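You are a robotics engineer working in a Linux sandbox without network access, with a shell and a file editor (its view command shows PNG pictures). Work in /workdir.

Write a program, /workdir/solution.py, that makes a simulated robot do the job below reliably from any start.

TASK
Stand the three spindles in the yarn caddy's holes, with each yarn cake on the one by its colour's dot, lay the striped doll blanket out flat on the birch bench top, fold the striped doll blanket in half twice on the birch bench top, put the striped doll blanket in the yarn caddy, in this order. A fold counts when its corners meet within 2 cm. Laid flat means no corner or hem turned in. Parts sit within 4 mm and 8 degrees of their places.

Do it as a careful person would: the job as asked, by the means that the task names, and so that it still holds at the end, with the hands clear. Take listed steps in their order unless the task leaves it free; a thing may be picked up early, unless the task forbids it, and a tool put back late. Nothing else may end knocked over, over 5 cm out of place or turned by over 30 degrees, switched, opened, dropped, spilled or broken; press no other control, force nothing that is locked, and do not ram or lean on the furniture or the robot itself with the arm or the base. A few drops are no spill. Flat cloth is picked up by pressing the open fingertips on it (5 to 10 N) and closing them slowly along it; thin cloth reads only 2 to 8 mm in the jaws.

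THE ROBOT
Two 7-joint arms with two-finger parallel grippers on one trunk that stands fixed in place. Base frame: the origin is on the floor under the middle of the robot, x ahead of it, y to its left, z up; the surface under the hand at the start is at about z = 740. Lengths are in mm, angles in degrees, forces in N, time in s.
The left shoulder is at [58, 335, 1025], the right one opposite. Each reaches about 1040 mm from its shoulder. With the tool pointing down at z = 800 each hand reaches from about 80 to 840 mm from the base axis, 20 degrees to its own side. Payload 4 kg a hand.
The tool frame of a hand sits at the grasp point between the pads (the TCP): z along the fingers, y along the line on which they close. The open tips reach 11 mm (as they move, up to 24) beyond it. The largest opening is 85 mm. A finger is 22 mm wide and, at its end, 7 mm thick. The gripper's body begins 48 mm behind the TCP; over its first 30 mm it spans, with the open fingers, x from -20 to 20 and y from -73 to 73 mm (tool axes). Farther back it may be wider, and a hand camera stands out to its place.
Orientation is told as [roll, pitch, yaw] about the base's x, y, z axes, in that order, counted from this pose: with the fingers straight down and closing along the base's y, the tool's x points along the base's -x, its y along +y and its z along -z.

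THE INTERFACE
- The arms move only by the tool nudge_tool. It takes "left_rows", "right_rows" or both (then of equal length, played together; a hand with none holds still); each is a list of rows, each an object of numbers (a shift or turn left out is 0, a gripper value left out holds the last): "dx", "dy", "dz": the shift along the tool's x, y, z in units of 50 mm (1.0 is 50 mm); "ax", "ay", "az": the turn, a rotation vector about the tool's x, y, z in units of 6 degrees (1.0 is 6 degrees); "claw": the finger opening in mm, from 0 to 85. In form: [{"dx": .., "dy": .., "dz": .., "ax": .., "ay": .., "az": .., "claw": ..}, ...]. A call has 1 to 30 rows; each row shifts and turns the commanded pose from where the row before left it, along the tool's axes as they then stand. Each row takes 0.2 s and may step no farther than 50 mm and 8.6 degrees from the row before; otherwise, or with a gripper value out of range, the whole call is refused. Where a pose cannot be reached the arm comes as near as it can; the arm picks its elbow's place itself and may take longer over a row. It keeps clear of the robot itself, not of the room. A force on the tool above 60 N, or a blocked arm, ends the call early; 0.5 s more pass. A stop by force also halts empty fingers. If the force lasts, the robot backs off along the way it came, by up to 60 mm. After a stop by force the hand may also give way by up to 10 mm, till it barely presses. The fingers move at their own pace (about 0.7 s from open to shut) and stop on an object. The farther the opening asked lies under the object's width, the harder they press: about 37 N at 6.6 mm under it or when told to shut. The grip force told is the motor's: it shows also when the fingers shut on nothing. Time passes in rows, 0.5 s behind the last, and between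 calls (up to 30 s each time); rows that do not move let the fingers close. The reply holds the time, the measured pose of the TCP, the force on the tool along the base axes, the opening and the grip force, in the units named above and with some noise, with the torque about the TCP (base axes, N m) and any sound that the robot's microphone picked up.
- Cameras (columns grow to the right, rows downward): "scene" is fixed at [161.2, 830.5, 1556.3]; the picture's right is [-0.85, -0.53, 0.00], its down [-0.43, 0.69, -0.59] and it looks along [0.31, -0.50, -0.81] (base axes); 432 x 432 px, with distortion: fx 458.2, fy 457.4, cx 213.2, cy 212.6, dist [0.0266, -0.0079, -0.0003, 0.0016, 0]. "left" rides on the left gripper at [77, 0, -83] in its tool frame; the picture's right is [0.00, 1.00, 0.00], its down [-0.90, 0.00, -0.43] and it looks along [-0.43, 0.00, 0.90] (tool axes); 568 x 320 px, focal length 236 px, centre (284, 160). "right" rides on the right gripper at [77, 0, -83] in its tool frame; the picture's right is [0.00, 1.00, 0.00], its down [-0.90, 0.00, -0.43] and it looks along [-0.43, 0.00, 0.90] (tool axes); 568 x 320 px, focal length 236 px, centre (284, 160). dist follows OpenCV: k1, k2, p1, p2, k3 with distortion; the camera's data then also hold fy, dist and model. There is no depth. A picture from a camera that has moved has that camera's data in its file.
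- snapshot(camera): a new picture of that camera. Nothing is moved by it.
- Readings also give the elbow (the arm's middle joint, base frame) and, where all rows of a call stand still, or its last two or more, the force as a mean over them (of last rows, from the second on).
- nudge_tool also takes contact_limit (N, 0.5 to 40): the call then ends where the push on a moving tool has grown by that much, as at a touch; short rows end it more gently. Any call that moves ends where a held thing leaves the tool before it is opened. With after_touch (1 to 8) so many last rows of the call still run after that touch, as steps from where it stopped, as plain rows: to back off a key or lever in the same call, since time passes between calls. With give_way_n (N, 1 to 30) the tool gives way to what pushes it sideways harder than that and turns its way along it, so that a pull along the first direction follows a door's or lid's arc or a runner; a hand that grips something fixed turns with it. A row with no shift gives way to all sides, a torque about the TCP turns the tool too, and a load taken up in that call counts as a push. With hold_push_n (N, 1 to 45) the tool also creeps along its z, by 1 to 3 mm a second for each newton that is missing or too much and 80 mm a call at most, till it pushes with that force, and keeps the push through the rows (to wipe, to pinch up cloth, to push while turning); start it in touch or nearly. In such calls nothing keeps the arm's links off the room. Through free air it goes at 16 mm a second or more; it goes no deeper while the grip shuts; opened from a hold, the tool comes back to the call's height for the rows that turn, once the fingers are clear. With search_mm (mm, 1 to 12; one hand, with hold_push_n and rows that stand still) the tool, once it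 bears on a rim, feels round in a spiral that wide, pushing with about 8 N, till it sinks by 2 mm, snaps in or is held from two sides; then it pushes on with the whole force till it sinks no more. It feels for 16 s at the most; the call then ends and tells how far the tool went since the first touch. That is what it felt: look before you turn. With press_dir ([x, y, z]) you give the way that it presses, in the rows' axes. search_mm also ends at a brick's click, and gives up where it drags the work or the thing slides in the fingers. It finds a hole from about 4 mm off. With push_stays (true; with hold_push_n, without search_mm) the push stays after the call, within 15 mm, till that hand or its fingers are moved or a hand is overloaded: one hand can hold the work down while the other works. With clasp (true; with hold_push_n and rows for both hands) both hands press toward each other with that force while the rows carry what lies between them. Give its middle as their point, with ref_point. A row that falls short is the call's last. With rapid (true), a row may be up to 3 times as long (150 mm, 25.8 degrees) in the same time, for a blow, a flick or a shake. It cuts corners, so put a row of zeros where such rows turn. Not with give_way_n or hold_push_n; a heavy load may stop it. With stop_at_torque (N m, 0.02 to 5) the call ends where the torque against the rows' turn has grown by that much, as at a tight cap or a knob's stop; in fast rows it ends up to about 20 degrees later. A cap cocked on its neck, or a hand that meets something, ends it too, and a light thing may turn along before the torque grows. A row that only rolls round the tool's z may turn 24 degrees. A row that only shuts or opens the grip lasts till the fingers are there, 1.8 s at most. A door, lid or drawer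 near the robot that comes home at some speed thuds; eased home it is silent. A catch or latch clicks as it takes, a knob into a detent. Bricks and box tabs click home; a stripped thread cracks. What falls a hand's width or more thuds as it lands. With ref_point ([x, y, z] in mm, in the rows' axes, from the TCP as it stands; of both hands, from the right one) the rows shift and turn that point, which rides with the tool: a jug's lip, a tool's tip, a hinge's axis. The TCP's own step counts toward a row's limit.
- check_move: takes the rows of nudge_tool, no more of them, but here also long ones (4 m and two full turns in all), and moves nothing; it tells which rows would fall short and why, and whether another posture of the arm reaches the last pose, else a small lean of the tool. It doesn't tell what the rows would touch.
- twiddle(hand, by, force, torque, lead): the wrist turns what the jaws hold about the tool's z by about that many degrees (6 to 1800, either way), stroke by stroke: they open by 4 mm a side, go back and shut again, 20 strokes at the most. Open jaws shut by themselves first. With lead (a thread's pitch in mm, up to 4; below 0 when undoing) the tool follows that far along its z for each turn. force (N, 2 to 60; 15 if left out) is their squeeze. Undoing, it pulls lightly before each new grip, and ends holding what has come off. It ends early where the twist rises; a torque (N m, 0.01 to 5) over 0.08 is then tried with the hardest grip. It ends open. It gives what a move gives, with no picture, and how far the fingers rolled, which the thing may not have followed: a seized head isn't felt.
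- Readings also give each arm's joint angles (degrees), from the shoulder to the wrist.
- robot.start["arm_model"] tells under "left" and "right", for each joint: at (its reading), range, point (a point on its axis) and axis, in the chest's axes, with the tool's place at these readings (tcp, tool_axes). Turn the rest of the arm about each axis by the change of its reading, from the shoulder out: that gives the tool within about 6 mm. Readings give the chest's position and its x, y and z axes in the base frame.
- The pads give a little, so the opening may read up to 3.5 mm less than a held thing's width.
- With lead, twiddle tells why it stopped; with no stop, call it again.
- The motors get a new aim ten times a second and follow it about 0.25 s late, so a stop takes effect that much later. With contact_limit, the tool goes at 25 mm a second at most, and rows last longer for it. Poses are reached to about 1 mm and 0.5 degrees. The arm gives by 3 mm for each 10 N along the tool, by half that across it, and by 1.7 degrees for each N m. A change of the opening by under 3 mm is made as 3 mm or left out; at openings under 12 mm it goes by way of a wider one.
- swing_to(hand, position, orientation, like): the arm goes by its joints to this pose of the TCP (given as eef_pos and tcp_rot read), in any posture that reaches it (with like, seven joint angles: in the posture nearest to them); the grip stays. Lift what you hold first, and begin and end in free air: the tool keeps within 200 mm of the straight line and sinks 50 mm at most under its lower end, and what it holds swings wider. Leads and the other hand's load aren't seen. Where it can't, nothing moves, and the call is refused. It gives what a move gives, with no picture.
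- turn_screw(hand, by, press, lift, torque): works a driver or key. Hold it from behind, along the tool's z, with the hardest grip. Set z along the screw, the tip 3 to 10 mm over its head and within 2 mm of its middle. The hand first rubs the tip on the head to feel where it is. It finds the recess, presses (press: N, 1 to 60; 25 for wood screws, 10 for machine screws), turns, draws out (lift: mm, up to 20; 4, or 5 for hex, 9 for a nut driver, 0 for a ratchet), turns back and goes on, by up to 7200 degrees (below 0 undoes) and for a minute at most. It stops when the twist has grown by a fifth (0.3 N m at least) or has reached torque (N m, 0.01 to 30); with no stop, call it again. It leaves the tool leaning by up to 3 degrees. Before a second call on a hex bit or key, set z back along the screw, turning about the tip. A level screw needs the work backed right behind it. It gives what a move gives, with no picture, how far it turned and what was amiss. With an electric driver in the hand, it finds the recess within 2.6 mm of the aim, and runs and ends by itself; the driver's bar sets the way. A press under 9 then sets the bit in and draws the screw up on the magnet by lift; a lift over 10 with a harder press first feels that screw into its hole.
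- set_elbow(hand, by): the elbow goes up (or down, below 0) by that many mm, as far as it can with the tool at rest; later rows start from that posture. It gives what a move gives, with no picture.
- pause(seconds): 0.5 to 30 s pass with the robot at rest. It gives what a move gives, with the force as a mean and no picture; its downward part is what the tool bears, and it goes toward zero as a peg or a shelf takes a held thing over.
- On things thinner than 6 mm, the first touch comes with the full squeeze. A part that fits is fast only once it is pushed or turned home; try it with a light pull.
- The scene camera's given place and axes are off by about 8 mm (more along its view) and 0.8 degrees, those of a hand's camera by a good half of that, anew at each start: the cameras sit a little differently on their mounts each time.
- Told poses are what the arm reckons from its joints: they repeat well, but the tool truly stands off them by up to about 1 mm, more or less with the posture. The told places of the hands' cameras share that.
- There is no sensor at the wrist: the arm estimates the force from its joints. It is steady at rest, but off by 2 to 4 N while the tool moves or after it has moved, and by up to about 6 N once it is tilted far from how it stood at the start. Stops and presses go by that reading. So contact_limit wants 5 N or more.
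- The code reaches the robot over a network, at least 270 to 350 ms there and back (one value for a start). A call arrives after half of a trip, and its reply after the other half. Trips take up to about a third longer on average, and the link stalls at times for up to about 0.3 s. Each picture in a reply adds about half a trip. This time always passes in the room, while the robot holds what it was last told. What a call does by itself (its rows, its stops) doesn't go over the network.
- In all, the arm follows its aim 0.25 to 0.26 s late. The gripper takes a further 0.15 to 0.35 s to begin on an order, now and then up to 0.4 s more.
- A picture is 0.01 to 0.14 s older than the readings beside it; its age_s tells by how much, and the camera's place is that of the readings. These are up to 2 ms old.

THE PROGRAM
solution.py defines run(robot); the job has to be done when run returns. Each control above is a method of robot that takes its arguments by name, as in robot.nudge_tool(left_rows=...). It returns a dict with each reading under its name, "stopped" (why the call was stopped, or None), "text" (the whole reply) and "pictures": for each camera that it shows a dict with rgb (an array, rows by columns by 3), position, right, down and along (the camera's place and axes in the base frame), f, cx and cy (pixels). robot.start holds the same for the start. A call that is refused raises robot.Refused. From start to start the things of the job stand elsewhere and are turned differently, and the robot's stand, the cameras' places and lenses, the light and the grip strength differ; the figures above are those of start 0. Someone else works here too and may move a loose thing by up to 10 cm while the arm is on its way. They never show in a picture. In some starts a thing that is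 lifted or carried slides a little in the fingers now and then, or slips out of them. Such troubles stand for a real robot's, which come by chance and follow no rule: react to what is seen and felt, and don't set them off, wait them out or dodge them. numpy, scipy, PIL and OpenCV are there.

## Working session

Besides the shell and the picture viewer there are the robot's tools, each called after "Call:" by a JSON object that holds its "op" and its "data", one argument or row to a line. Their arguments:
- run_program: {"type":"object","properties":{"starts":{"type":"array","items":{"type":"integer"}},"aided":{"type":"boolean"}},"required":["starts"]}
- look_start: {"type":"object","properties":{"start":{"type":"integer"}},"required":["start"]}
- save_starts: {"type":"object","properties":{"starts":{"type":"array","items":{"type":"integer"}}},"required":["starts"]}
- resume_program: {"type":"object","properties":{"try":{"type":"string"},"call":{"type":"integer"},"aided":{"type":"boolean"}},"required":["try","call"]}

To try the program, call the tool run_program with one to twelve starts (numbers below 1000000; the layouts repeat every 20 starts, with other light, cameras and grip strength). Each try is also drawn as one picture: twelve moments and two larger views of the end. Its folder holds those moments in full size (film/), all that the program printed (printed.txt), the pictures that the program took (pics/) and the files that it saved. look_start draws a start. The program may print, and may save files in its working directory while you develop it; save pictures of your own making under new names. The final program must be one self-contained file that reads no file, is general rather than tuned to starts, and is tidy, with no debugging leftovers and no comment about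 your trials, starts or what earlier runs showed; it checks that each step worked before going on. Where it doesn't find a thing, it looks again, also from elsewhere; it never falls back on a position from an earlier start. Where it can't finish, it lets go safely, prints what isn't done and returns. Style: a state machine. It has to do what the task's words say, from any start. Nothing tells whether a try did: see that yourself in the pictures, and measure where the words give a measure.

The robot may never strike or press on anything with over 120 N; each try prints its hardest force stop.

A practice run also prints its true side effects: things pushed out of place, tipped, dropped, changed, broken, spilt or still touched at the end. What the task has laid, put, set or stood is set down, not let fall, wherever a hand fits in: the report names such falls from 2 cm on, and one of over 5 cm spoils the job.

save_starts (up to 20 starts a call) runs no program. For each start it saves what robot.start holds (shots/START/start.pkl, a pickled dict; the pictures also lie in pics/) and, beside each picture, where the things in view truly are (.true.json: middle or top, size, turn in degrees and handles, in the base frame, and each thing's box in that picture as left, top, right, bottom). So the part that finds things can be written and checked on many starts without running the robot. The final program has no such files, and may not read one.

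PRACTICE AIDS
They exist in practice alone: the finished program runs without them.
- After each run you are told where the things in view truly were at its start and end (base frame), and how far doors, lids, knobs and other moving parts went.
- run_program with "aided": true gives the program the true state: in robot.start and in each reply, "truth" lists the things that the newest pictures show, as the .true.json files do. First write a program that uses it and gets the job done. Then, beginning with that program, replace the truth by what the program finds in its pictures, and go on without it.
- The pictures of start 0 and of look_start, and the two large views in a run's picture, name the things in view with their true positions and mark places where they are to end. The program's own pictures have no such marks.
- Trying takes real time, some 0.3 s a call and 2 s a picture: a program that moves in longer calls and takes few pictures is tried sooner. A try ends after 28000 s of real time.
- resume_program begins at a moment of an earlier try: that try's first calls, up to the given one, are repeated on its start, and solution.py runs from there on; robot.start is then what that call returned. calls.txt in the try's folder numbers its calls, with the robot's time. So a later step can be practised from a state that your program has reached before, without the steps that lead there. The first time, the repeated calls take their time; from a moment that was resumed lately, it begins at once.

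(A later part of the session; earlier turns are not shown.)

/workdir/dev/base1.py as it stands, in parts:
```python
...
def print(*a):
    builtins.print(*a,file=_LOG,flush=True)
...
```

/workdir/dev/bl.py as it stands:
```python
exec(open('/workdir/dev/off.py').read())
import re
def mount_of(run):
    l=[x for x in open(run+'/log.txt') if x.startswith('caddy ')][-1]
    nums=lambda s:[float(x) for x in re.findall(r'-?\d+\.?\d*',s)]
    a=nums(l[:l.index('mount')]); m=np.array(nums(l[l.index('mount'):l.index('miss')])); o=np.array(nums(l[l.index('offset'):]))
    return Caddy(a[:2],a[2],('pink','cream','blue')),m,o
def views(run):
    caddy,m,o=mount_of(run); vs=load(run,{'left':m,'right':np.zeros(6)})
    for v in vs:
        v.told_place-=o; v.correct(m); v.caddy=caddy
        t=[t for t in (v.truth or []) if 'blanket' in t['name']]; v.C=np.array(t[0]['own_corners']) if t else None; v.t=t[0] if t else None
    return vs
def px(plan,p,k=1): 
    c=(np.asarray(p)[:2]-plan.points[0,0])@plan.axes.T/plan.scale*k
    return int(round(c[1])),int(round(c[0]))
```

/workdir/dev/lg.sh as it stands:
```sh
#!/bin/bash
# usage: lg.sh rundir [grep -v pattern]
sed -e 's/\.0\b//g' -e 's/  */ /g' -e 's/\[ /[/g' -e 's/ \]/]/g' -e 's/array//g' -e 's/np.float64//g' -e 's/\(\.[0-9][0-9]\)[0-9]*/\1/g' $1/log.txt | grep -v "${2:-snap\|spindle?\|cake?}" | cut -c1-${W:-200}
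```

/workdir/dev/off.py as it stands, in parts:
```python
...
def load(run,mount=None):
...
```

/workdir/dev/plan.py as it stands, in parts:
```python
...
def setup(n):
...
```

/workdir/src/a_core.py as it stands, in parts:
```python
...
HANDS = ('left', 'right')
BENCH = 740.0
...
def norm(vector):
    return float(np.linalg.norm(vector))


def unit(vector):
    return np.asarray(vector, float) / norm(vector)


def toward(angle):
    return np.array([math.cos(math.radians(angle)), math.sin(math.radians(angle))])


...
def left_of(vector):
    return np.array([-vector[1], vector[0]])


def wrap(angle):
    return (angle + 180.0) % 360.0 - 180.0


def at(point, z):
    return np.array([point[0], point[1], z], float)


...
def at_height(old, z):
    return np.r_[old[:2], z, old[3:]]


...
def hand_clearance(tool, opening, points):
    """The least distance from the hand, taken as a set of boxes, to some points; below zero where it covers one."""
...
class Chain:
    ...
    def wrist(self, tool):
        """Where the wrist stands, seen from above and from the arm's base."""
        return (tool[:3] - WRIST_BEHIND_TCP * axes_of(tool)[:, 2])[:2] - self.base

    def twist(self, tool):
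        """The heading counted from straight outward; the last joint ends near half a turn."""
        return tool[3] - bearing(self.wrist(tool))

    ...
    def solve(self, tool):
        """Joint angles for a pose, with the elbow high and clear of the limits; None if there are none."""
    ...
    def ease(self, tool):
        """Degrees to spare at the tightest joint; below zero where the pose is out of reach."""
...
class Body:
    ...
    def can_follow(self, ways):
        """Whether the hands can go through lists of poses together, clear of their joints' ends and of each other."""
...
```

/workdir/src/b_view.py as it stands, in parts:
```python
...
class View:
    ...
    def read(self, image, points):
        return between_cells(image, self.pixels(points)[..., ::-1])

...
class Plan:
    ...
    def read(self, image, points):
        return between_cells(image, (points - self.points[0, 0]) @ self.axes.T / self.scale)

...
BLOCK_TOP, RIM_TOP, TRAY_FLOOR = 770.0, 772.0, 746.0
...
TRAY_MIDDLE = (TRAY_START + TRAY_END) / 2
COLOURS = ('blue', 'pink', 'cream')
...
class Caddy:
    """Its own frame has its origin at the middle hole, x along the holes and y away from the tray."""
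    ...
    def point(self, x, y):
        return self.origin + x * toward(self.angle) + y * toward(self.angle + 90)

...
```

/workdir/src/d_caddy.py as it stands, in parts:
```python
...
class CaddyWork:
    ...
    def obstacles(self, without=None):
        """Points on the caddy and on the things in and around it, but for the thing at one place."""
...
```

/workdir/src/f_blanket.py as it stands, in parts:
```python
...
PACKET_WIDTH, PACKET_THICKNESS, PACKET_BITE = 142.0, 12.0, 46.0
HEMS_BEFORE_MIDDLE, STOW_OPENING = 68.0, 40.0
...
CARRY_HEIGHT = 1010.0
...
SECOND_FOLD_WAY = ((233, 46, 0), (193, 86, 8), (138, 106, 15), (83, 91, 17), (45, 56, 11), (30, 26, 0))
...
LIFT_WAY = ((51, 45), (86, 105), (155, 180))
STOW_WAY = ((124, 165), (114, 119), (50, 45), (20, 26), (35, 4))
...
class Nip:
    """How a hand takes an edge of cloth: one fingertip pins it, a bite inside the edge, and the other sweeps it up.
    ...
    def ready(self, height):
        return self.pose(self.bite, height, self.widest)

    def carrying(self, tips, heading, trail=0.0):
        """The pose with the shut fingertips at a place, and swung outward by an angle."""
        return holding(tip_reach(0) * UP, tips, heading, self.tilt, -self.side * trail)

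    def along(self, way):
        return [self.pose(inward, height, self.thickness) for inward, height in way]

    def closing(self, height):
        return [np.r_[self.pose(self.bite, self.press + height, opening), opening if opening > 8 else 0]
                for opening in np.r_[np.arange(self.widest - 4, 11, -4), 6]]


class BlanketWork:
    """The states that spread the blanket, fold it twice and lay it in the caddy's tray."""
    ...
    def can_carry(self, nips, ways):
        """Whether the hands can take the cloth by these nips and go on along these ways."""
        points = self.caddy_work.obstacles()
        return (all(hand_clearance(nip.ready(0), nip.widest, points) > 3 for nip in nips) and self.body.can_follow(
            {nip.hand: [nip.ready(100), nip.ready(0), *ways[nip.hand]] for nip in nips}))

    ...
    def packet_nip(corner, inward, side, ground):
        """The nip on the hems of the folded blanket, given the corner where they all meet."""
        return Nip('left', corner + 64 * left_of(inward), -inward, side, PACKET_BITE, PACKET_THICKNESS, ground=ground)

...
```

```bash
cd /workdir; for s in 220 221 222 223 224 225 226 227 228 230 231; do echo == $s; W=190 dev/lg.sh runs/047_start$s 'xxxx' | grep -A45 'stow plan' | grep 'stow plan\|pinch 0\|CLOTH\|SETBACK\|stopped' | head -8 | cut -c1-170; done
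```

```text
== 220
 stow plan 27 1 0 [-68. -169.]
 pinch 0 [('left', 12.4)]
CLOTH pinched [[367, -63, 744], [376, -58, 774], [370, -71, 755], [367, -72, 748]] open 0.24 top 785 spread 31.7/16.6
CLOTH carried [[491, 567, 908], [499, 583, 940], [512, 579, 927], [499, 562, 910]] open 0.11 top 952 spread 36.7/24.2
CLOTH [[509, 489, 748], [504, 477, 762], [519, 477, 754], [518, 475, 749]] open 0.24 top 784 spread 19.2/16.6
== 221
 stow plan 28 1 0 [-68. -169.]
 pinch 0 [('left', 12.4)]
CLOTH pinched [[347, -54, 756], [344, -73, 761], [361, -65, 781], [348, -52, 743]] open 0.25 top 784 spread 42.2/21.4
CLOTH carried [[609, 486, 926], [627, 475, 931], [621, 488, 942], [607, 487, 912]] open 0.11 top 950 spread 33.1/23.3
CLOTH [[568, 386, 753], [586, 380, 751], [575, 386, 762], [569, 385, 748]] open 0.26 top 781 spread 19.1/19
== 222
== 223
 stow plan 25 1 0 [-68. -169.]
 pinch 0 [('left', 10.1)]
CLOTH pinched [[345, -69, 763], [356, -86, 778], [377, -76, 789], [350, -54, 743]] open 0.23 top 789 spread 57.7/34.8
CLOTH carried [[536, 477, 922], [549, 498, 935], [532, 509, 949], [516, 474, 903]] open 0.1 top 949 spread 60/40.8
CLOTH [[576, 380, 749], [585, 388, 749], [575, 387, 767], [560, 379, 749]] open 0.25 top 786 spread 26.6/26.6
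== 224
 stow plan 25 1 0 [-68. -169.]
 pinch 0 [('left', 12.5)]
CLOTH pinched [[372, -50, 751], [385, -62, 785], [368, -63, 763], [366, -55, 756]] open 0.23 top 786 spread 38.3/20.2
CLOTH carried [[604, 617, 911], [601, 633, 957], [617, 622, 929], [612, 611, 919]] open 0.11 top 957 spread 48.8/24.6
CLOTH [[663, 529, 749], [673, 529, 765], [679, 531, 749], [675, 524, 749]] open 0.25 top 787 spread 18.9/16.1
== 225
 stow plan 27 1 0 [-68. -169.]
 pinch 0 [('left', 11.6)]
CLOTH pinched [[347, -62, 743], [353, -57, 748], [431, -85, 758], [425, -92, 753]] open 0.22 top 778 spread 88.4/87.1
CLOTH carried [[535, 378, 905], [533, 383, 913], [578, 401, 869], [577, 388, 869]] open 0.1 top 937 spread 65.5/48.8
SETBACK the blanket has slipped
CLOTH [[336, -87, 743], [353, -80, 748], [435, -96, 756], [432, -102, 748]] open 0.25 top 783 spread 100.3/99.4
 stow plan 27 1 0 [-68. -169.]
 pinch 0 [('left', 8.4)]
== 226
 stow plan 24 1 0 [-68. -169.]
 pinch 0 [('left', 12.3)]
CLOTH pinched [[350, -4, 759], [350, -8, 763], [366, -3, 781], [349, 6, 745]] open 0.24 top 787 spread 40.8/19.2
CLOTH carried [[457, 718, 928], [460, 715, 934], [439, 724, 954], [454, 712, 915]] open 0.09 top 954 spread 43.5/22.8
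CLOTH [[554, 700, 749], [558, 698, 753], [552, 693, 766], [557, 692, 749]] open 0.25 top 781 spread 18.5/8.5
== 227
 stow plan 13 1 90 [7. -230.]
 pinch 0 [('left', 12)]
CLOTH pinched [[353, 13, 743], [382, -5, 791], [385, -15, 759], [355, 1, 756]] open 0.23 top 791 spread 58.9/42.5
CLOTH carried [[455, 627, 905], [437, 600, 944], [430, 603, 918], [440, 626, 922]] open 0.11 top 950 spread 50.7/34.7
CLOTH [[404, 692, 748], [397, 702, 775], [393, 695, 754], [393, 709, 752]] open 0.25 top 784 spread 29.6/20.2
== 228
 stow plan 26 1 0 [-68. -169.]
 pinch 0 [('left', 12.2)]
CLOTH pinched [[374, -108, 771], [394, -103, 747], [379, -101, 744], [370, -116, 752]] open 0.24 top 784 spread 31.6/27.3
CLOTH carried [[585, 461, 952], [555, 466, 878], [577, 456, 911], [587, 444, 922]] open 0.11 top 955 spread 80/38.8
CLOTH [[594, 360, 769], [562, 368, 748], [588, 360, 753], [605, 360, 757]] open 0.25 top 783 spread 44.7/43.7
SETBACK the blanket is out of reach
CLOTH [[594, 360, 769], [562, 368, 748], [588, 360, 753], [605, 360, 757]] open 0.25 top 783 spread 44.7/43.7
SETBACK the blanket is out of reach
== 230
 stow plan 21 1 0 [-68. -169.]
 pinch 0 [('left', 12.8)]
CLOTH pinched [[335, -95, 758], [337, -93, 763], [348, -85, 777], [331, -74, 743]] open 0.25 top 780 spread 39.6/21.4
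CLOTH carried [[386, 511, 913], [384, 500, 922], [375, 488, 947], [399, 494, 897]] open 0.1 top 948 spread 55.8/25.5
CLOTH [[447, 586, 749], [448, 582, 758], [450, 577, 770], [448, 570, 748]] open 0.25 top 781 spread 23.2/16
== 231
 stow plan 20 1 -180 [68. -155.]
 pinch 0 [('left', 12.3)]
CLOTH pinched [[351, -65, 743], [366, -74, 787], [350, -76, 752], [344, -79, 743]] open 0.23 top 787 spread 49.4/22.6
CLOTH carried [[372, 440, 895], [399, 455, 950], [409, 447, 934], [397, 430, 915]] open 0.11 top 953 spread 63.1/37.7
CLOTH [[402, 350, 749], [403, 349, 766], [416, 348, 755], [421, 350, 749]] open 0.24 top 787 spread 24.8/19
```

```bash
cd /workdir; ls -la dev | head -60; grep -h 'KIND\|VARIANT' runs/0[2-4]*/log.txt | sort | uniq -c | cut -c1-150 | head -70
```

```text
total 224
drwxr-xr-x  2 agent agent 4096 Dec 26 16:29 .
drwxr-xr-x 10 agent agent 4096 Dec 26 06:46 ..
-rw-r--r--  1 agent agent 1450 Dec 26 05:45 armdata.py
-rw-r--r--  1 agent agent 1841 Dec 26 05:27 base0.py
-rw-r--r--  1 agent agent 4328 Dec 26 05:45 base1.py
-rw-r--r--  1 agent agent  840 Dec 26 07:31 bl.py
-rw-r--r--  1 agent agent  292 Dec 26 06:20 brief.sh
-rw-r--r--  1 agent agent 3968 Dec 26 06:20 cl.py
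-rw-r--r--  1 agent agent 2128 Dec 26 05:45 e2.py
-rw-r--r--  1 agent agent 1085 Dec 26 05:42 e3.py
-rw-r--r--  1 agent agent  963 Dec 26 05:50 e4.py
-rw-r--r--  1 agent agent  814 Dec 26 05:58 e5.py
-rw-r--r--  1 agent agent 1109 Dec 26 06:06 e6.py
-rw-r--r--  1 agent agent  144 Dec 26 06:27 e7.py
-rw-r--r--  1 agent agent  582 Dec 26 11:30 ed.py
-rw-r--r--  1 agent agent 1333 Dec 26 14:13 f1.py
-rwxr-xr-x  1 agent agent  194 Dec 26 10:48 final.sh
-rw-r--r--  1 agent agent  818 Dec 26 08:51 fs.py
-rw-r--r--  1 agent agent  923 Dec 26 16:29 fv.py
-rw-r--r--  1 agent agent 1920 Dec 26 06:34 g1.py
-rw-r--r--  1 agent agent  538 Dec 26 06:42 g2.py
-rw-r--r--  1 agent agent 2998 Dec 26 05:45 kin.py
-rwxr-xr-x  1 agent agent  292 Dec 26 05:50 last.sh
-rw-r--r--  1 agent agent  618 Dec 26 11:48 lastpic.py
-rw-r--r--  1 agent agent 2045 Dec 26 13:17 lay.py
-rwxr-xr-x  1 agent agent  260 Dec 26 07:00 lg.sh
-rw-r--r--  1 agent agent   99 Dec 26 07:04 mk.sh
-rw-r--r--  1 agent agent  658 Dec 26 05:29 mont.py
-rw-r--r--  1 agent agent  593 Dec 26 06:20 mont2.py
-rw-r--r--  1 agent agent 1400 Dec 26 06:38 off.py
-rw-r--r--  1 agent agent  379 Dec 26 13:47 pics.py
-rw-r--r--  1 agent agent  687 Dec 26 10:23 pk.py
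-rw-r--r--  1 agent agent 2660 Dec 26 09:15 plan.py
-rw-r--r--  1 agent agent  927 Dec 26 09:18 plan2.py
-rw-r--r--  1 agent agent 1069 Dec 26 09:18 plan3.py
-rwxr-xr-x  1 agent agent  178 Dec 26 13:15 q.sh
-rw-r--r--  1 agent agent 1079 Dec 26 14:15 q3.py
-rw-r--r--  1 agent agent    0 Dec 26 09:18 r0.py
-rw-r--r--  1 agent agent  505 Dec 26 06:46 r1.py
-rw-r--r--  1 agent agent 5421 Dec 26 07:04 r2.py
-rw-r--r--  1 agent agent 2054 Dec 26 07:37 r3.py
-rw-r--r--  1 agent agent 3925 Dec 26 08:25 r4.py
-rw-r--r--  1 agent agent 2817 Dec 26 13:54 r5.py
-rw-r--r--  1 agent agent 1155 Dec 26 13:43 r6.py
-rw-r--r--  1 agent agent  237 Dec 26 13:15 r7.py
-rw-r--r--  1 agent agent  812 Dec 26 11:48 r8.py
-rw-r--r--  1 agent agent  593 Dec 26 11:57 r9.py
-rwxr-xr-x  1 agent agent  286 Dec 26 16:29 rep.sh
-rw-r--r--  1 agent agent  435 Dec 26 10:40 seq.py
-rwxr-xr-x  1 agent agent  479 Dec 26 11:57 seqs.sh
-rwxr-xr-x  1 agent agent  294 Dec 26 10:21 sl.sh
-rw-r--r--  1 agent agent 1023 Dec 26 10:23 st.py
-rw-r--r--  1 agent agent  210 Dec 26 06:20 stack.py
-rw-r--r--  1 agent agent 1381 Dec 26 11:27 sv.py
-rw-r--r--  1 agent agent 1162 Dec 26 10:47 two.py
      1 KIND 0 0.7 bite54pivot
      1 KIND 0 0.7 now
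      1 KIND 0 1 bite54
      1 KIND 0 1 pivot
      1 KIND 1 0.7 bite54
      1 KIND 1 0.7 pivot
      1 KIND 1 1 bite54pivot
      1 KIND 1 1 now
      1 KIND 1.6 0.7 bite54pivot
      1 KIND 1.6 0.7 pivot
      1 KIND 1.6 1 bite54
      1 KIND 1.6 1 now
      1 VARIANT 0 shift 0 hold 25 shake False
      1 VARIANT 12 shift 0 hold 0 shake True
      1 VARIANT 14 shift 4 hold 25 shake True
      1 VARIANT 15 shift 7 hold -15 shake True
      1 VARIANT 17 shift 10 hold 10 shake True
      1 VARIANT 3 shift 4 hold 0 shake False
      1 VARIANT 4 shift 7 hold 10 shake False
      1 VARIANT 9 shift 10 hold -15 shake False
      1 VARIANT LEANS=(0,15,35,45,25,0)
      1 VARIANT LEANS=(0,15,35,45,45,40); LIFT=15; OPEN=50; AWAY=50
      1 VARIANT LEANS=(0,8,16,18,12,0)
      1 VARIANT SECOND_NIP=0.3
      2 VARIANT SECOND_NIP=0.5
      1 VARIANT STEPS=False
      1 VARIANT STEPS=True
      1 VARIANT WAY=((236,60),(200,105),(138,124),(78,106),(40,62),(32,26))
      1 VARIANT diag46
      1 VARIANT diag58
      1 VARIANT hem35
      1 VARIANT hemmid
      1 VARIANT side40
      1 VARIANT sidemid
```

```bash
cd /workdir; W=210 dev/lg.sh runs/047_start222 'snap\|spindle?\|cake?\|stands?\|nudge\|hole \|set_e\|sits\|swing' | sed -n '/STATE survey/,$p' | head -90; grep '^caddy\|^wall' runs/047_start222/log.txt
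```

```text
STATE survey
survey [429. 142.] True [233]
CLOTH [[462, 151, 743], [462, 260, 743], [402, 236, 758], [377, 44, 743]] open 0.26 top 812 spread 232.1/232.1
STATE spread
 lane 130 45
 hold [('left', ([380.2, 205.3]), 57), ('right', ([366.1, 54.8]), -56)] 158
 pinch 0 [('left', 4.5), ('right', 4)]
STATE survey
survey [508. 118.] True [266, 264]
CLOTH [[335, -9, 743], [349, 264, 745], [683, 248, 743], [671, -29, 743]] open 1 top 746 spread 435.4/435.4
 shape 1 across [337.3 336.6 339.5] along [273.8 273.6 277.9] cut [4.3 2.8 1.7 3.8] filled 0.81
SHAPE 1 [[332, -8], [350, 265], [669, -29], [686, 244]]
STATE fold_once
 trail 1
 moved? 22936 24936 0
 pinch 0 [('left', 5.5), ('right', 4)]
STATE survey
survey [426. 120.3] True [271]
CLOTH [[336, -10, 743], [351, 265, 745], [351, 260, 757], [336, -14, 754]] open 0.52 top 757 spread 279.5/279.4
 shape 2 across [164.9 167.3 171.4] along [279.1 277.9 280.3] cut [3.2 3.2 2.6 2.3] filled 0.81
SHAPE 2 [[335, -15], [350, 264], [499, -23], [517, 254]]
STATE fold_twice
 trail 1
 moved? 21632 23743 16
 pinch 0 [('left', 9.2)]
STATE survey
survey [424.7 50.2] True []
CLOTH [[336, -8, 743], [335, -4, 760], [334, -18, 753], [335, -12, 748]] open 0.27 top 776 spread 17.5/14
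 shape 3 across [164.3 169. 170.6] along [143.5 133.2 145.9] cut [3.9 2.6 2.7 3.] filled 0.79
SHAPE 3 [[333, -15], [344, 128], [497, -27], [511, 105]]
STATE stow
 track False 3 moved 1.1 miss 0.16
STATE spread
 lane 125 45
 hold [('right', ([497.2, -27.8]), 37)] 0
 pinch 18 [('right', 4.5)]
STATE survey
survey [438. 146.] True [206]
CLOTH [[394, 32, 743], [316, 186, 743], [311, 170, 751], [412, 8, 751]] open 0.45 top 780 spread 202.4/202.2
STATE spread
 lane 130 45
 hold [('right', ([434. , 284.5]), 2)] 0
SETBACK a pose is out of reach
STATE let_go
STATE survey
survey [437. 146.5] True [196]
CLOTH [[394, 32, 743], [316, 186, 743], [311, 170, 751], [412, 8, 751]] open 0.45 top 780 spread 202.4/202.2
STATE spread
 lane 125 45
 hold [('right', ([560., 39.]), 56)] 0
 pinch 18 [('right', 0)]
 pinch 14 [('right', 0)]
 pinch 11 [('right', 2)]
 pinch 8 [('right', 4.8)]
STATE survey
survey [447.5 131.5] True []
CLOTH [[356, 142, 750], [488, -20, 743], [414, -12, 743], [382, 253, 743]] open 0.38 top 790 spread 292.9/292.9
STATE spread
 lane 130 45
 hold [('right', ([499. , -21.5]), 23)] 0
 pinch 18 [('right', 1.2)]
 pinch 14 [('right', 3.2)]
STATE survey
survey [473. 117.] True []
CLOTH [[410, 57, 743], [427, 257, 747], [388, -19, 746], [501, -23, 743]] open 0.44 top 771 spread 289.6/289.6
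 shape 1 across [351.2 313.4 330.5] along [30.8 168.4 173.2] cut [6.4 2. 3.7 3.8] filled 0.36
STATE spread
 lane 125 45
 hold [('right', ([550. , -51.5]), 45)] 0
 pinch 18 [('right', 0)]
 pinch 14 [('right', 2.8)]
STATE survey
survey [442. 110.] True []
CLOTH [[459, -51, 755], [443, -28, 743], [315, 189, 743], [355, 220, 754]] open 0.48 top 775 spread 290.3/290.3
 shape 1 across [338.1 305.6 339.4] along [115.8 162.1 175.8] cut [9.7 17.9 2.1 3.7] filled 0.43
STATE spread
 lane 130 45
 hold [('right', ([562. , -45.5]), 52)] 0
 pinch 18 [('right', 0)]
 pinch 14 [('right', 0)]
 pinch 11 [('right', 1.5)]
 pinch 8 [('right', 2.5)]
STATE survey
survey [446. 107.] True []
CLOTH [[365, 243, 743], [392, 147, 743], [489, -63, 743], [428, -26, 748]] open 0.42 top 771 spread 330.2/330.2
STATE spread
 lane 125 45
 hold [('right', ([446. , 280.5]), 162)] 0
SETBACK a pose is out of reach
STATE let_go
caddy [457.  511.5] 155.2 mount [-0.3  0.9  7.7  0.2  0.3  0.1] miss 0.20 offset [ 1.1 -0.3  0. ]
wall 1075.0
```

```bash
cd /workdir; cat dev/off.py; cat dev/plan.py; cat dev/plan3.py
```

```text
import pickle,json,glob,time,sys,os
for _f in sorted(glob.glob('/workdir/src/[a-y]_*.py')): exec(open(_f).read())
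np.set_printoptions(precision=1,suppress=True,linewidth=200)
def log(*a): pass
def load(run,mount=None):
    shots=pickle.load(open(run+'/shots.pkl','rb')); files=[f for f in sorted(glob.glob(run+'/pics/*.png')) if '/000_' not in f]
    files=files[-len(shots):]
    out=[]
    for s,f in zip(shots,files):
        d=json.load(open(f[:-4]+'.json')); d['rgb']=cv2.imread(f)[...,::-1]
        if s['camera']=='scene': continue
        ax=Rotation.from_euler('xyz',s['tcp_rot'],degrees=True).as_matrix()@TOLD_ZERO
        v=View(d,pose_from(s['eef_pos'],ax),s['opening'],np.zeros(6) if mount is None else mount[s['camera']]); v.file=f; v.hand=s['camera']; v.truth=s['truth']; v.n=s['n']; out.append(v)
    return out
def tile(ims,out='/workdir/tmp/m.png',cols=4,h=None):
    ims=[np.clip(i,0,255).astype(np.uint8) for i in ims]
    ims=[np.dstack([i]*3) if i.ndim==2 else i for i in ims]
    if h: ims=[cv2.resize(i,(int(i.shape[1]*h/i.shape[0]),h),interpolation=cv2.INTER_AREA if h<i.shape[0] else cv2.INTER_LINEAR) for i in ims]
    H=max(i.shape[0] for i in ims); W=max(i.shape[1] for i in ims); R=-(-len(ims)//cols)
    M=np.zeros((R*H,cols*W,3),np.uint8)
    for k,i in enumerate(ims): M[k//cols*H:k//cols*H+i.shape[0],k%cols*W:k%cols*W+i.shape[1]]=i
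    cv2.imwrite(out,M[...,::-1])
exec(open('/workdir/dev/off.py').read())
class R: 
    Refused=Exception
def setup(n):
    r=R(); r.start=pickle.load(open(f'/workdir/shots/{n}/start.pkl','rb'))
    body=Body(r); w=CaddyWork(body,None)
    T=json.load(open(f'/workdir/shots/{n}/pics/000_scene.true.json'))['things']
    for cam in ('left','right'):
        T+=json.load(open(f'/workdir/shots/{n}/pics/000_{cam}.true.json'))['things']
    top=[t for t in T if t['name']=='yarn caddy' and 'top' in t][0]
    cen=[t for t in T if t['name']=='yarn caddy' and 'centre' in t][0]
    ang=bearing(np.array(cen['centre'][:2])-top['top'][:2])-90
    ang=top['yaw']+180*round(wrap(ang-top['yaw'])/180)
    w.caddy=Caddy(np.array(top['top'][:2])-TRAY_MIDDLE*toward(ang+90),ang,COLOURS)
    def uniq(name):
        o=[]
        for t in T:
            if t['name']==name and all(norm(np.array(t['centre'])-u['centre'])>5 for u in o): o.append(t)
        return o
    return body,w,uniq('caddy spindle'),uniq('yarn cake'),T
if __name__=='__main__':
  for n in map(int,sys.argv[1:]):
    body,w,S,K,T=setup(n); t0=time.time()
    K.sort(key=lambda t:w.caddy.own(np.array(t['centre']))[0])
    out=[]
    for flip in (0,180):
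        w.spindle_in=[False]*3; w.cake_on=[False]*3
        w.spindles=[(np.array(t['centre'],float),t['yaw']+flip) for t in S]
        w.cakes={c:np.array(t['centre'])+20*UP for c,t in zip(COLOURS,K)}
        s=''
        try:
            while w.spindles:
                m,a=w.choose_spindle(); g,end=w.spindle_grasp(m,a)
                s+=' [r%.0f e%.0f'%(hand_clearance(g,SPINDLE_OPENING,w.obstacles(m)),body.chain['left'].ease(g))
                w.spindles=[x for x in w.spindles if x[0] is not m]
                i,h=w.choose_hole(end)
                seat=holding(end,at(w.caddy.hole(i),BLOCK_TOP-TENON_LENGTH),h,80)
                s+=' ->%d h%d r%.0f e%.0f]'%(i,h,hand_clearance(seat,SPINDLE_OPENING,w.obstacles()),body.chain['left'].ease(seat))
                w.spindle_in[i]=True
        except Setback as e: s+=' FAIL '+str(e)
        print(n,len(S),len(K),'ang %.0f'%w.caddy.angle,flip,s,'%.1fs'%(time.time()-t0))
    w.spindle_in=[True]*3; w.spindles=[]; s=''
    try:
        while w.cakes:
            i,tilt,h=w.choose_cake(); top=w.cakes[COLOURS[i]]; g=pose(top-5*UP,h,tilt)
            s+=' [%d t%d r%.0f e%.0f'%(i,tilt,hand_clearance(g,CAKE_OPENING,w.obstacles(top)),body.chain['left'].ease(g))
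            w.cakes.pop(COLOURS[i])
            ways=list(w.ways_to_hold(at(w.caddy.hole(i),810),tilt)); s+=' %d ways %.0f]'%(len(ways),max(ways)[0]); w.cake_on[i]=True
    except Setback as e: s+=' FAIL '+str(e)
    print('     cakes',s,'%.1fs'%(time.time()-t0))
exec(open('/workdir/dev/plan.py').read().split("if __name__")[0])
for n in map(int,sys.argv[1:]):
    body,w,S,K,T=setup(n); t0=time.time(); w.spindle_in=[True]*3; w.cake_on=[True]*3
    b=BlanketWork(body,None,w); s=''; chain=body.chain['left']; caddy=w.caddy; points=w.obstacles()
    for side in (1,-1):
        take=b.packet_nip(np.array([330,-60.]),toward(0),side,BENCH); s+=' | side %d take %d:'%(side,min(chain.ease(t) for t in [take.ready(0),take.ready(100)]+take.along(LIFT_WAY)))
        for q in range(4):
            inward=toward(caddy.angle+90*q); shift=18
            corner = (caddy.point(0, TRAY_MIDDLE) + (shift - PACKET_LENGTH / 2) * inward - PACKET_WIDTH / 2 * left_of(inward))
            put=b.packet_nip(corner,inward,side,TRAY_FLOOR); way=put.along(STOW_WAY+LEAVE_WAY)
            s+=' (r%d/%d e%d t%d)'%(min(hand_clearance(t,50,points) for t in way[4:]),min(hand_clearance(t,40,points) for t in way[4:]),min(map(chain.ease,(at_height(way[0], CARRY_HEIGHT), way[0], *way[4:]))),wrap(chain.twist(way[4])))
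    print(n,'ang %.0f'%w.caddy.angle,s)
```

```bash
cd /workdir; cat > dev/plan4.py <<'E'
exec(open('/workdir/dev/plan.py').read().split("if __name__")[0])
body,w,S,K,T=setup(2); w.spindle_in=[True]*3; w.cake_on=[True]*3
w.caddy=Caddy([457,511.5],155.2,COLOURS)
b=BlanketWork(body,None,w); chain=body.chain['left']; chain.wall=1075; caddy=w.caddy; points=w.obstacles()
c=np.array([[333,-15],[344,128],[497,-27],[511,105]],float).reshape(2,2,2)
inward = unit(c[1].sum(0) - c[0].sum(0)); corner = min(c[0], key=lambda corner: corner @ left_of(inward))
for side in (1,-1):
    take=b.packet_nip(corner,inward,side,BENCH); lift=take.along(LIFT_WAY)
    print('side',side,b.can_carry([take],{'left':lift}),[(round(chain.ease(t)),round(wrap(chain.twist(t)))) for t in [take.ready(100),take.ready(0)]+lift])
    for quarter, aside in itertools.product(range(4), (0, -25, 25)):
        inw = toward(caddy.angle + 90 * quarter)
        cor = caddy.point(0, TRAY_MIDDLE) - HEMS_BEFORE_MIDDLE * inw + (aside - PACKET_WIDTH / 2) * left_of(inw)
        put = b.packet_nip(cor, inw, side, TRAY_FLOOR); way = put.along(STOW_WAY)
        print('  ',quarter,aside,'room %.0f'%hand_clearance(way[-1], STOW_OPENING, points),[round(chain.ease(t)) for t in (at_height(way[0], CARRY_HEIGHT), *way[::2])],round(wrap(chain.twist(way[0]))), put.edge, round(norm(chain.wrist(way[0]))), round(norm(chain.wrist(way[-1]))))
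E
python3 dev/plan4.py
```

```text
side 1 False [(27, -46), (9, -46), (-4, -38), (18, -43), (28, -50)]
   0 0 room 10 [13, 23, 26, 24] 38 [589.6 636.4] 634 693
   0 -25 room 10 [9, 20, 19, 15] 37 [600.1 659.1] 654 711
   0 25 room 10 [16, 26, 30, 31] 39 [579.1 613.7] 615 675
   1 0 room 4 [-30, 11, -2, -30] 115 [547.1 723.2] 660 742
   1 -25 room 4 [1, 12, 7, -5] 113 [524.4 733.7] 650 733
   1 25 room 4 [-30, 8, -30, -30] 117 [569.8 712.7] 671 751
   2 0 room 10 [6, 2, -30, 0] -160 [460.3 680.7] 518 494
   2 -25 room 10 [6, 1, 0, 0] -159 [449.8 658. ] 494 470
   2 25 room 10 [6, 2, -30, 0] -161 [470.8 703.4] 541 519
   3 0 room -8 [40, 32, 16, 5] -53 [502.8 593.9] 484 417
   3 -25 room -2 [40, 34, 18, 14] -51 [525.5 583.4] 500 435
   3 25 room -7 [40, 30, 13, -3] -55 [480.1 604.4] 470 400
side -1 False [(27, 134), (9, 134), (-4, 142), (1, 137), (21, 130)]
   0 0 room 10 [13, 23, 26, 24] -142 [589.6 636.4] 634 693
   0 -25 room 10 [9, 20, 19, 15] -143 [600.1 659.1] 654 711
   0 25 room 10 [16, 26, 30, 31] -141 [579.1 613.7] 615 675
   1 0 room 4 [-30, 10, -2, -30] -65 [547.1 723.2] 660 742
   1 -25 room 4 [1, 12, 7, -5] -67 [524.4 733.7] 650 733
   1 25 room 4 [-30, 8, -30, -30] -63 [569.8 712.7] 671 751
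   2 0 room 10 [40, 40, 38, 34] 20 [460.3 680.7] 518 494
   2 -25 room 10 [40, 40, 35, 32] 21 [449.8 658. ] 494 470
   2 25 room 10 [40, 40, 39, 37] 19 [470.8 703.4] 541 519
   3 0 room -8 [36, 30, 9, 1] 127 [502.8 593.9] 484 417
   3 -25 room -2 [34, 28, 8, 4] 129 [525.5 583.4] 500 435
   3 25 room -7 [39, 30, 6, -3] 125 [480.1 604.4] 470 400
```

```bash
cd /workdir; cat > dev/plan5.py <<'E'
exec(open('/workdir/dev/plan.py').read().split("if __name__")[0])
body,w,S,K,T=setup(2); w.spindle_in=[True]*3; w.cake_on=[True]*3
w.caddy=Caddy([457,811.5],155.2,COLOURS)
b=BlanketWork(body,None,w); chain=body.chain['left']; chain.wall=1075
def mn(nips,ways): return min(body.chain[n.hand].ease(t) for n in nips for t in [n.ready(100),n.ready(0),*ways[n.hand]])
F1=((297, 56, 0), (247, 116, 0), (172, 141, 0), (105, 121, 0), (66, 71, 0), (53, 41, 0), (51, 24, 0))
for lane in (-40,0,35,70,100,130,160,180):
  s='lane %4d '%lane
  for far in (655,670,685,700,715,730):
    r=[]
    for rot in (-5,5):
        u=toward(rot); l=left_of(u); c=np.array([far-168.5,lane])
        farc=np.array([c+168.5*u+137*l,c+168.5*u-137*l]); near=farc-337*u; insets=np.array([-14*l,14*l])
        nips=[Nip(h,e,u,1) for h,e in zip(HANDS,farc+insets)]
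        ways={n.hand:[n.carrying(at(e+bk*unit(n.edge-e),BENCH+h),n.heading,t) for bk,h,t in F1] for n,e in zip(nips,near+insets)}
        e1=mn(nips,ways) ; ok=body.can_follow({n.hand:[n.ready(100),n.ready(0),*ways[n.hand]] for n in nips})
        nip=Nip('left',near[0]+84*u,l,-1); e=nip.edge-272*l
        e2=mn([nip],{'left':[nip.carrying(at(e+bk*unit(nip.edge-e),BENCH+h),nip.heading,t) for bk,h,t in SECOND_FOLD_WAY]})
        take=b.packet_nip(near[1],u,1,BENCH); e3=mn([take],{'left':take.along(LIFT_WAY)})
        r.append((e1 if ok else min(e1,-1),e2,e3))
    s+=' | %d: %3d %3d %3d'%(far,*np.min(r,0))
  print(s)
E
python3 dev/plan5.py; grep -h '^SHAPE 1' runs/04[67]*/log.txt | python3 -c "
import sys,json,numpy as np
for l in sys.stdin:
    c=np.array(json.loads(l[8:])); c=c[np.argsort(c[:,0])]; f=c[2:]; f=f[np.argsort(f[:,1])]; print('(%d %d %d)'%(f[:,0].mean(),c[:,1].mean(),np.degrees(np.arctan2(f[0,0]-f[1,0],f[1,1]-f[0,1]))),end=' ')
"
```

```text
lane  -40  | 655:  19  23  25 | 670:  20  24  25 | 685:  22  26  26 | 700:  18  27  25 | 715:  10  27  25 | 730:  -2  25  25
lane    0  | 655:  21  20  20 | 670:  23  21  20 | 685:  24  23  21 | 700:  25  25  22 | 715:  18  26  21 | 730:  10  28  21
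lane   35  | 655:  19  18  16 | 670:  20  19  16 | 685:  22  21  17 | 700:  19  23  18 | 715:  11  24  19 | 730:  -1  26  18
lane   70  | 655:  17  16  12 | 670:  19  17  12 | 685:  19  19  13 | 700:  11  21  14 | 715:  -1  23  15 | 730: -30  24  16
lane  100  | 655:  15  14   8 | 670:  17  16   9 | 685:  12  18  10 | 700:  -1  20  11 | 715: -30  21   9 | 730: -30  23   8
lane  130  | 655:  13  13  -7 | 670:  11  15  -7 | 685:  -1  17  -7 | 700: -30  19  -6 | 715: -30  21  -6 | 730: -30  22  -5
lane  160  | 655:   9  12 -12 | 670:  -2  14 -12 | 685: -30  16 -11 | 700: -30  18 -11 | 715: -30  20 -10 | 730: -30  22  -9
lane  180  | 655:  -1  12 -20 | 670: -30  14 -19 | 685: -30  16 -17 | 700: -30  18 -15 | 715: -30  20 -14 | 730: -30  21 -12
(677 120 -4) (668 77 1) (680 74 1) (670 78 0) (682 113 0) (677 40 -4) (682 77 0) (657 79 0) (680 79 1) (667 51 -4) (677 128 0) (679 112 -3) (676 130 0) (665 144 -3) (676 127 0) (691 52 0) (675 38 -2) (668 126 -1) (678 124 -1) (672 127 2) (686 129 -5) (668 88 10) (674 70 1) (677 118 -3) (680 133 -2) (686 131 -3) (691 130 -1) (675 132 -2) (680 51 -2) (685 74 -1) (670 35 0) (682 43 0) (692 38 -2) (675 128 0) (670 126 2) (668 47 1) (685 35 5) (679 33 0) (684 62 2) (669 65 -4) (682 50 0) (659 47 1) (675 50 0) 
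```

```bash
cd /workdir; python3 - <<'E'
import json
for n in range(20):
    T=[]
    for cam in ('scene','left','right'):
        T+=json.load(open(f'shots/{n}/pics/000_{cam}.true.json'))['things']
    o={}
    for t in T:
        if t['name'] not in ('caddy spindle','yarn cake','yarn caddy') and t['name'] not in o and 'centre' in t: o[t['name']]=t
    print(n,[(k[:14],[round(x) for x in t['centre'][:2]],[round(x) for x in t.get('size',[])],round(t.get('yaw',0))) for k,t in o.items() if 'bench' not in k])
E
grep -h ' lane' runs/04[67]*/log.txt | sort | uniq -c
```

```text
0 [('striped doll b', [447, 171], [], 0), ('orange jumper', [663, -137], [], 0)]
1 [('striped doll b', [397, 121], [], 0), ('orange jumper', [613, -187], [], 0)]
2 [('striped doll b', [447, 171], [], 0)]
3 [('striped doll b', [397, 20], [], 0)]
4 [('striped doll b', [497, 121], [], 0)]
5 [('striped doll b', [397, 21], [], 0), ('orange jumper', [613, -287], [], 0)]
6 [('striped doll b', [447, 171], [], 0), ('orange jumper', [663, -137], [], 0)]
7 [('striped doll b', [447, 171], [], 0), ('orange jumper', [663, -137], [], 0)]
8 [('striped doll b', [397, 20], [], 0)]
9 [('striped doll b', [397, -30], [], 0)]
10 [('striped doll b', [447, 20], [], 0)]
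11 [('striped doll b', [397, 20], [], 0)]
12 [('striped doll b', [397, 170], [], 0), ('orange jumper', [613, -137], [], 0)]
13 [('striped doll b', [447, 170], [], 0), ('orange jumper', [663, -137], [], 0)]
14 [('striped doll b', [397, 120], [], 0), ('orange jumper', [613, -187], [], 0)]
15 [('striped doll b', [397, 21], [], 0), ('orange jumper', [613, -287], [], 0)]
16 [('striped doll b', [397, 121], [], 0), ('orange jumper', [613, -187], [], 0)]
17 [('striped doll b', [397, 171], [], 0), ('orange jumper', [613, -137], [], 0)]
18 [('striped doll b', [447, 20], [], 0)]
19 [('striped doll b', [447, 70], [], 0)]
      1    lane 100.0 45.0
     34    lane 110.0 45.0
      1    lane 115.0 45.0
      8    lane 120.0 45.0
     21    lane 125.0 45.0
     41    lane 130.0 45.0
      1    lane 135.0 45.0
      3    lane 35.0 45.0
     21    lane 40.0 45.0
     17    lane 50.0 45.0
      1    lane 55.0 45.0
      3    lane 60.0 45.0
      1    lane 75.0 45.0
      6    lane 80.0 45.0
      2    lane 85.0 45.0
      2    lane 90.0 45.0
```

```bash
cd /workdir; cat > dev/plan6.py <<'E'
exec(open('/workdir/dev/plan.py').read().split("if __name__")[0])
body,w,S,K,T=setup(2); w.spindle_in=[True]*3; w.cake_on=[True]*3
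b=BlanketWork(body,None,w); chain=body.chain['left']; chain.wall=1075
for lane in (100,130,160):
  for rot in (-6,6):
    s='lane %d rot %d:'%(lane,rot)
    for tilt in (-12,-6,0,6,12):
        u=toward(rot); l=left_of(u); c=np.array([675-168.5,lane]); corner=c-168.5*u-137*l
        take=Nip('left', corner + 64 * l, -u, 1, PACKET_BITE, PACKET_THICKNESS,tilt)
        st=[take.ready(100),take.ready(0),take.closing(0)[-1][:6]]+take.along(LIFT_WAY)
        s+=' | %d: %s'%(tilt,' '.join('%d'%chain.ease(t) for t in st))
        if tilt==0: q=chain.solve(st[3])
    print(s,q.round())
E
python3 dev/plan6.py; grep -A8 'stow plan' runs/047_start22[67]/log.txt | grep nudge | cut -c1-170
```

```text
lane 100 rot -6: | -12: 35 27 24 25 31 39 | -6: 31 18 18 19 26 36 | 0: 26 9 -12 -2 19 28 | 6: 19 0 -28 -15 10 19 | 12: 13 -7 -36 -25 -7 12 [ 86.  35.  36. 131.  61.   2. -23.]
lane 100 rot 6: | -12: 39 36 35 37 39 39 | -6: 39 26 27 31 36 39 | 0: 33 17 20 23 28 36 | 6: 24 6 -9 17 19 27 | 12: 15 -3 -26 -13 11 18 [ 63.  35.   1. 120.  63.  29. -35.]
lane 130 rot -6: | -12: 31 24 19 20 26 39 | -6: 26 15 -7 15 21 34 | 0: 22 5 -22 -8 16 25 | 6: 18 -2 -33 -22 6 17 | 12: 12 -9 -40 -28 -9 10 [ 85.  35.  40. 136.   8.  -3.  33.]
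lane 130 rot 6: | -12: 39 32 31 32 37 39 | -6: 35 23 25 26 31 39 | 0: 30 13 3 20 25 34 | 6: 22 3 -15 -5 17 25 | 12: 13 -6 -31 -20 0 15 [ 60.  33.   1. 124.  70.  27. -40.]
lane 160 rot -6: | -12: 26 20 14 15 22 36 | -6: 22 12 -12 10 17 31 | 0: 19 1 -30 -14 13 23 | 6: 15 -5 -30 -26 -4 15 | 12: 12 -12 -30 -30 -11 9 [ 76.  31.  30. 140. -29.  -9.  74.]
lane 160 rot 6: | -12: 36 29 26 27 32 39 | -6: 31 20 20 21 27 39 | 0: 26 10 -7 15 21 31 | 6: 20 0 -25 -9 14 22 | 12: 12 -9 -36 -26 -5 13 [ 57.  32.   1. 129.  78.  25. -47.]
runs/047_start226/log.txt-   #187 nudge l [352.8  45.8 864.6 -88.3   0.3  11.1] F [1.6 2.  1.1] o 56.3 0 q [ 36  25 -19 116  29  36  12] t433/1050  
runs/047_start226/log.txt-   #189 nudge l [352.9  45.5 789.3 -88.4   0.2  11. ] F [1.4 2.  0.4] o 56.3 0 q [ 43  34 -10 120  38  24   2] t435/1053  
runs/047_start226/log.txt-   #190 nudge l [353.6  45.4 765.9 -88.3   0.3  11.3] F [0.2 0.8 5.9] o 56.3 1 q [ 46  37  -6 121  41  19  -1] t437/1060  
runs/047_start226/log.txt-   #191 nudge l [369.4  45.5 769.1 -88.3   0.2  28. ] F [-4.9  0.2 16.5] o 12.3 35 q [ 88  45  39 130  51  -2 -24] t441/1087  
runs/047_start226/log.txt-   #192 nudge l [369.4  45.5 769.1 -88.3   0.2  28. ] F [-4.9  0.1 16.5] o 12.3 34 q [ 88  45  39 130  51  -2 -24] t442/1097  
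runs/047_start227/log.txt-   #189 nudge l [373.7  57.  905.1 -75.4   1.6  10.6] F [ 1.1 -1.3  0.2] o 56.0 0 q [ 41  21  -8 112  17  43  15] t460/1140  
runs/047_start227/log.txt-   #190 nudge l [354.8  41.7 862.  -86.3  -0.2  11.4] F [ 0.4 -0.9 -0.5] o 56.0 0 q [ 45  25  -8 116  23  36  16] t462/1142  
runs/047_start227/log.txt-   #192 nudge l [355.1  42.4 787.1 -86.7  -0.2  11.3] F [ 1.   0.1 -0.3] o 56.0 0 q [ 49  34  -2 120  29  22   9] t464/1146  
runs/047_start227/log.txt-   #193 nudge l [355.2  41.7 765.5 -86.7  -0.   11.4] F [-2.5  1.1  8.9] o 57.2 3 q [ 51  37   0 120  31  18   7] t466/1152  
runs/047_start227/log.txt-   #194 nudge l [372.   42.4 766.7 -86.9  -0.2  28.6] F [-5.4 -1.3 13.8] o 12.0 28 q [ 88  45  38 128  36   0 -11] t469/1168  
runs/047_start227/log.txt-   #195 nudge l [372.   42.4 766.7 -86.9  -0.2  28.6] F [-5.3 -0.8 13.8] o 12.0 27 q [ 88  45  37 128  36   0 -11] t470/1174  
```

```bash
cd /workdir; for d in runs/047_*; do dev/seqs.sh $d | cut -c1-700; done; cat dev/seqs.sh; cat dev/sv.py
```

```text
220:  h157 S1 f S2 f h0 h0 !(out of reach) h0 h233 h0 h0 h0 h0 h0 h336 h183 S1 f S2 f S3 stow True start inspect 
221:  h157 h194 S1 f S2 f S3 stow True start inspect 
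222:  h158 S1 f S2 f S3 stow h0 h0 !(a pose is out of reach) h0 h0 h0 h0 h0 !(a pose is out of reach) h0 h139 h0 !(the arm finds no way: it found no way there; nothing moved) h0 !slip h0 h0 h175 h189 S1 f S2 f h0 h0 h0 !(a pose is out of reach) h0 h200 h191 S1 f S2 f h0 h188 h140 h0 h0 !(the arm finds no way: it found no way there; nothing moved) h0 h159 !(the fingers have missed the cloth) h152 h193 h191 h0 h185 h193 S1 f S2 f S3 stow h0 h0 !(a pose is out of reach) h0 h193 h189 S1 f S2 f h0 h192 !slip h0 
223:  h158 h203 S1 f S2 f S3 stow True start inspect 
224:  h158 S1 f S2 f S3 stow True start inspect 
225:  h160 h180 S1 f h0 !(the fingers have missed the cloth) h0 h144 h0 h0 h0 h0 h0 h0 h0 h0 h0 h182 h194 S1 f S2 f S3 stow !(the blanket has slipped) S3 stow !(the blanket has slipped) h0 h0 h0 h143 h193 S1 f S2 f S3 stow True start inspect 
226:  h161 h194 S1 f S2 f S3 stow True start inspect 
227:  h158 h185 S1 f S2 f S3 stow True start inspect 
228:  h158 h183 S1 f S2 f h0 h0 h193 S1 f S2 f S3 stow False !(the blanket is out of reach) False !(the blanket is out of reach) False !(the blanket is out of reach) False !(the blanket is out of reach) False !(the blanket is out of reach) False !(the blanket is out of reach) False !(the blanket is out of reach) False !(the blanket is out of reach) False !(the blanket is out of reach) False !(the blanket is out of reach) False !(the blanket is out of reach) False !(the blanket is out of reach) False !(the blanket is out of reach) False !(the blanket is out of reach) False !(the blanket is out of reach) False !(the blanket is out of reach) False !(the blanket is out of reach) False !(the blan
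229: 
230:  h158 S1 f h190 h204 S1 f h218 S1 f h191 !slip h189 h195 S1 f h214 S1 f S2 f S3 stow True start inspect 
231:  h155 h185 S1 f S2 f S3 stow True start inspect 
#!/bin/bash
for d in "$@"; do echo -n "${d#*start}: "; grep '^STATE\|^SETBACK\|^SHAPE\|^   hold\|^STOWED\|^Trace' $d/log.txt | sed -n '/STATE survey/,$p' | sed -e 's/STATE survey//;s/STATE let_go//;s/STATE fold_.*/f/;s/STATE //;s/^SHAPE \(.\).*/S\1/;s/SETBACK.*left the tool.*/!slip/;s/SETBACK a move ended early: \(.\{12,50\}\).*/!(\1)/;s/SETBACK \(.*\)/!(\1)/;s/^   hold.*\] \([0-9]*\)$/h\1/;s/STOWED \([A-Za-z]*\).*/\1/;s/spread//' | tr '\n' ' ' | sed 's/  */ /g'; echo; done
exec(open('/workdir/dev/bl.py').read())
# usage: sv.py first count run...   top-down crops of the survey views, with the holds chosen
first,count=int(sys.argv[1]),int(sys.argv[2]); ims=[]
for r in sys.argv[3:]:
    run='/workdir/runs/'+r; vs={v.n:v for v in views(run)}; items=[]; last=None
    for l in open(run+'/log.txt'):
        m=re.match(r'   #(\d+) snap',l)
        if m: last=int(m.group(1))
        if l.startswith('survey'): items.append([vs[last],[float(x) for x in re.findall(r'-?\d+\.?\d*',l[:l.index(']')])],[],''])
        if l.startswith('   hold'):
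            items[-1][2]=[(h,float(x),float(y),float(a)) for h,x,y,a in re.findall(r"'(\w+)', array\(\[ *(-?[\d.]+) *, *(-?[\d.]+) *\]\), (-?\d+)",l)]
        if l.startswith('SETBACK') and items: items[-1][3]='!'
    for k,(v,c,holds,flag) in list(enumerate(items))[first:first+count]:
        p=Plan(v,np.array(c),748,230,230/120); im=p.rgb.astype(np.uint8).copy()
        if v.C is not None:
            for j,q in enumerate(v.C): cv2.circle(im,px(p,v.on_level(v.pixels(q),748)),3,(0,255,0) if j<2 else (0,0,0),-1)
        for h,x,y,a in holds:
            cv2.line(im,px(p,np.array([x,y])),px(p,np.array([x,y])+30*toward(a)),(255,255,0) if h=='left' else (0,255,255),2)
        im=im[::-1,::-1].copy(); cv2.putText(im,r[9:]+':%d #%d%s'%(k,v.n,flag),(3,12),0,.45,(255,255,255)); ims.append(im)
tile(ims,cols=6)
```

```bash
cd /workdir; python3 dev/sv.py 3 12 047_start220 047_start222 047_start225
```

```text
(no output)
```

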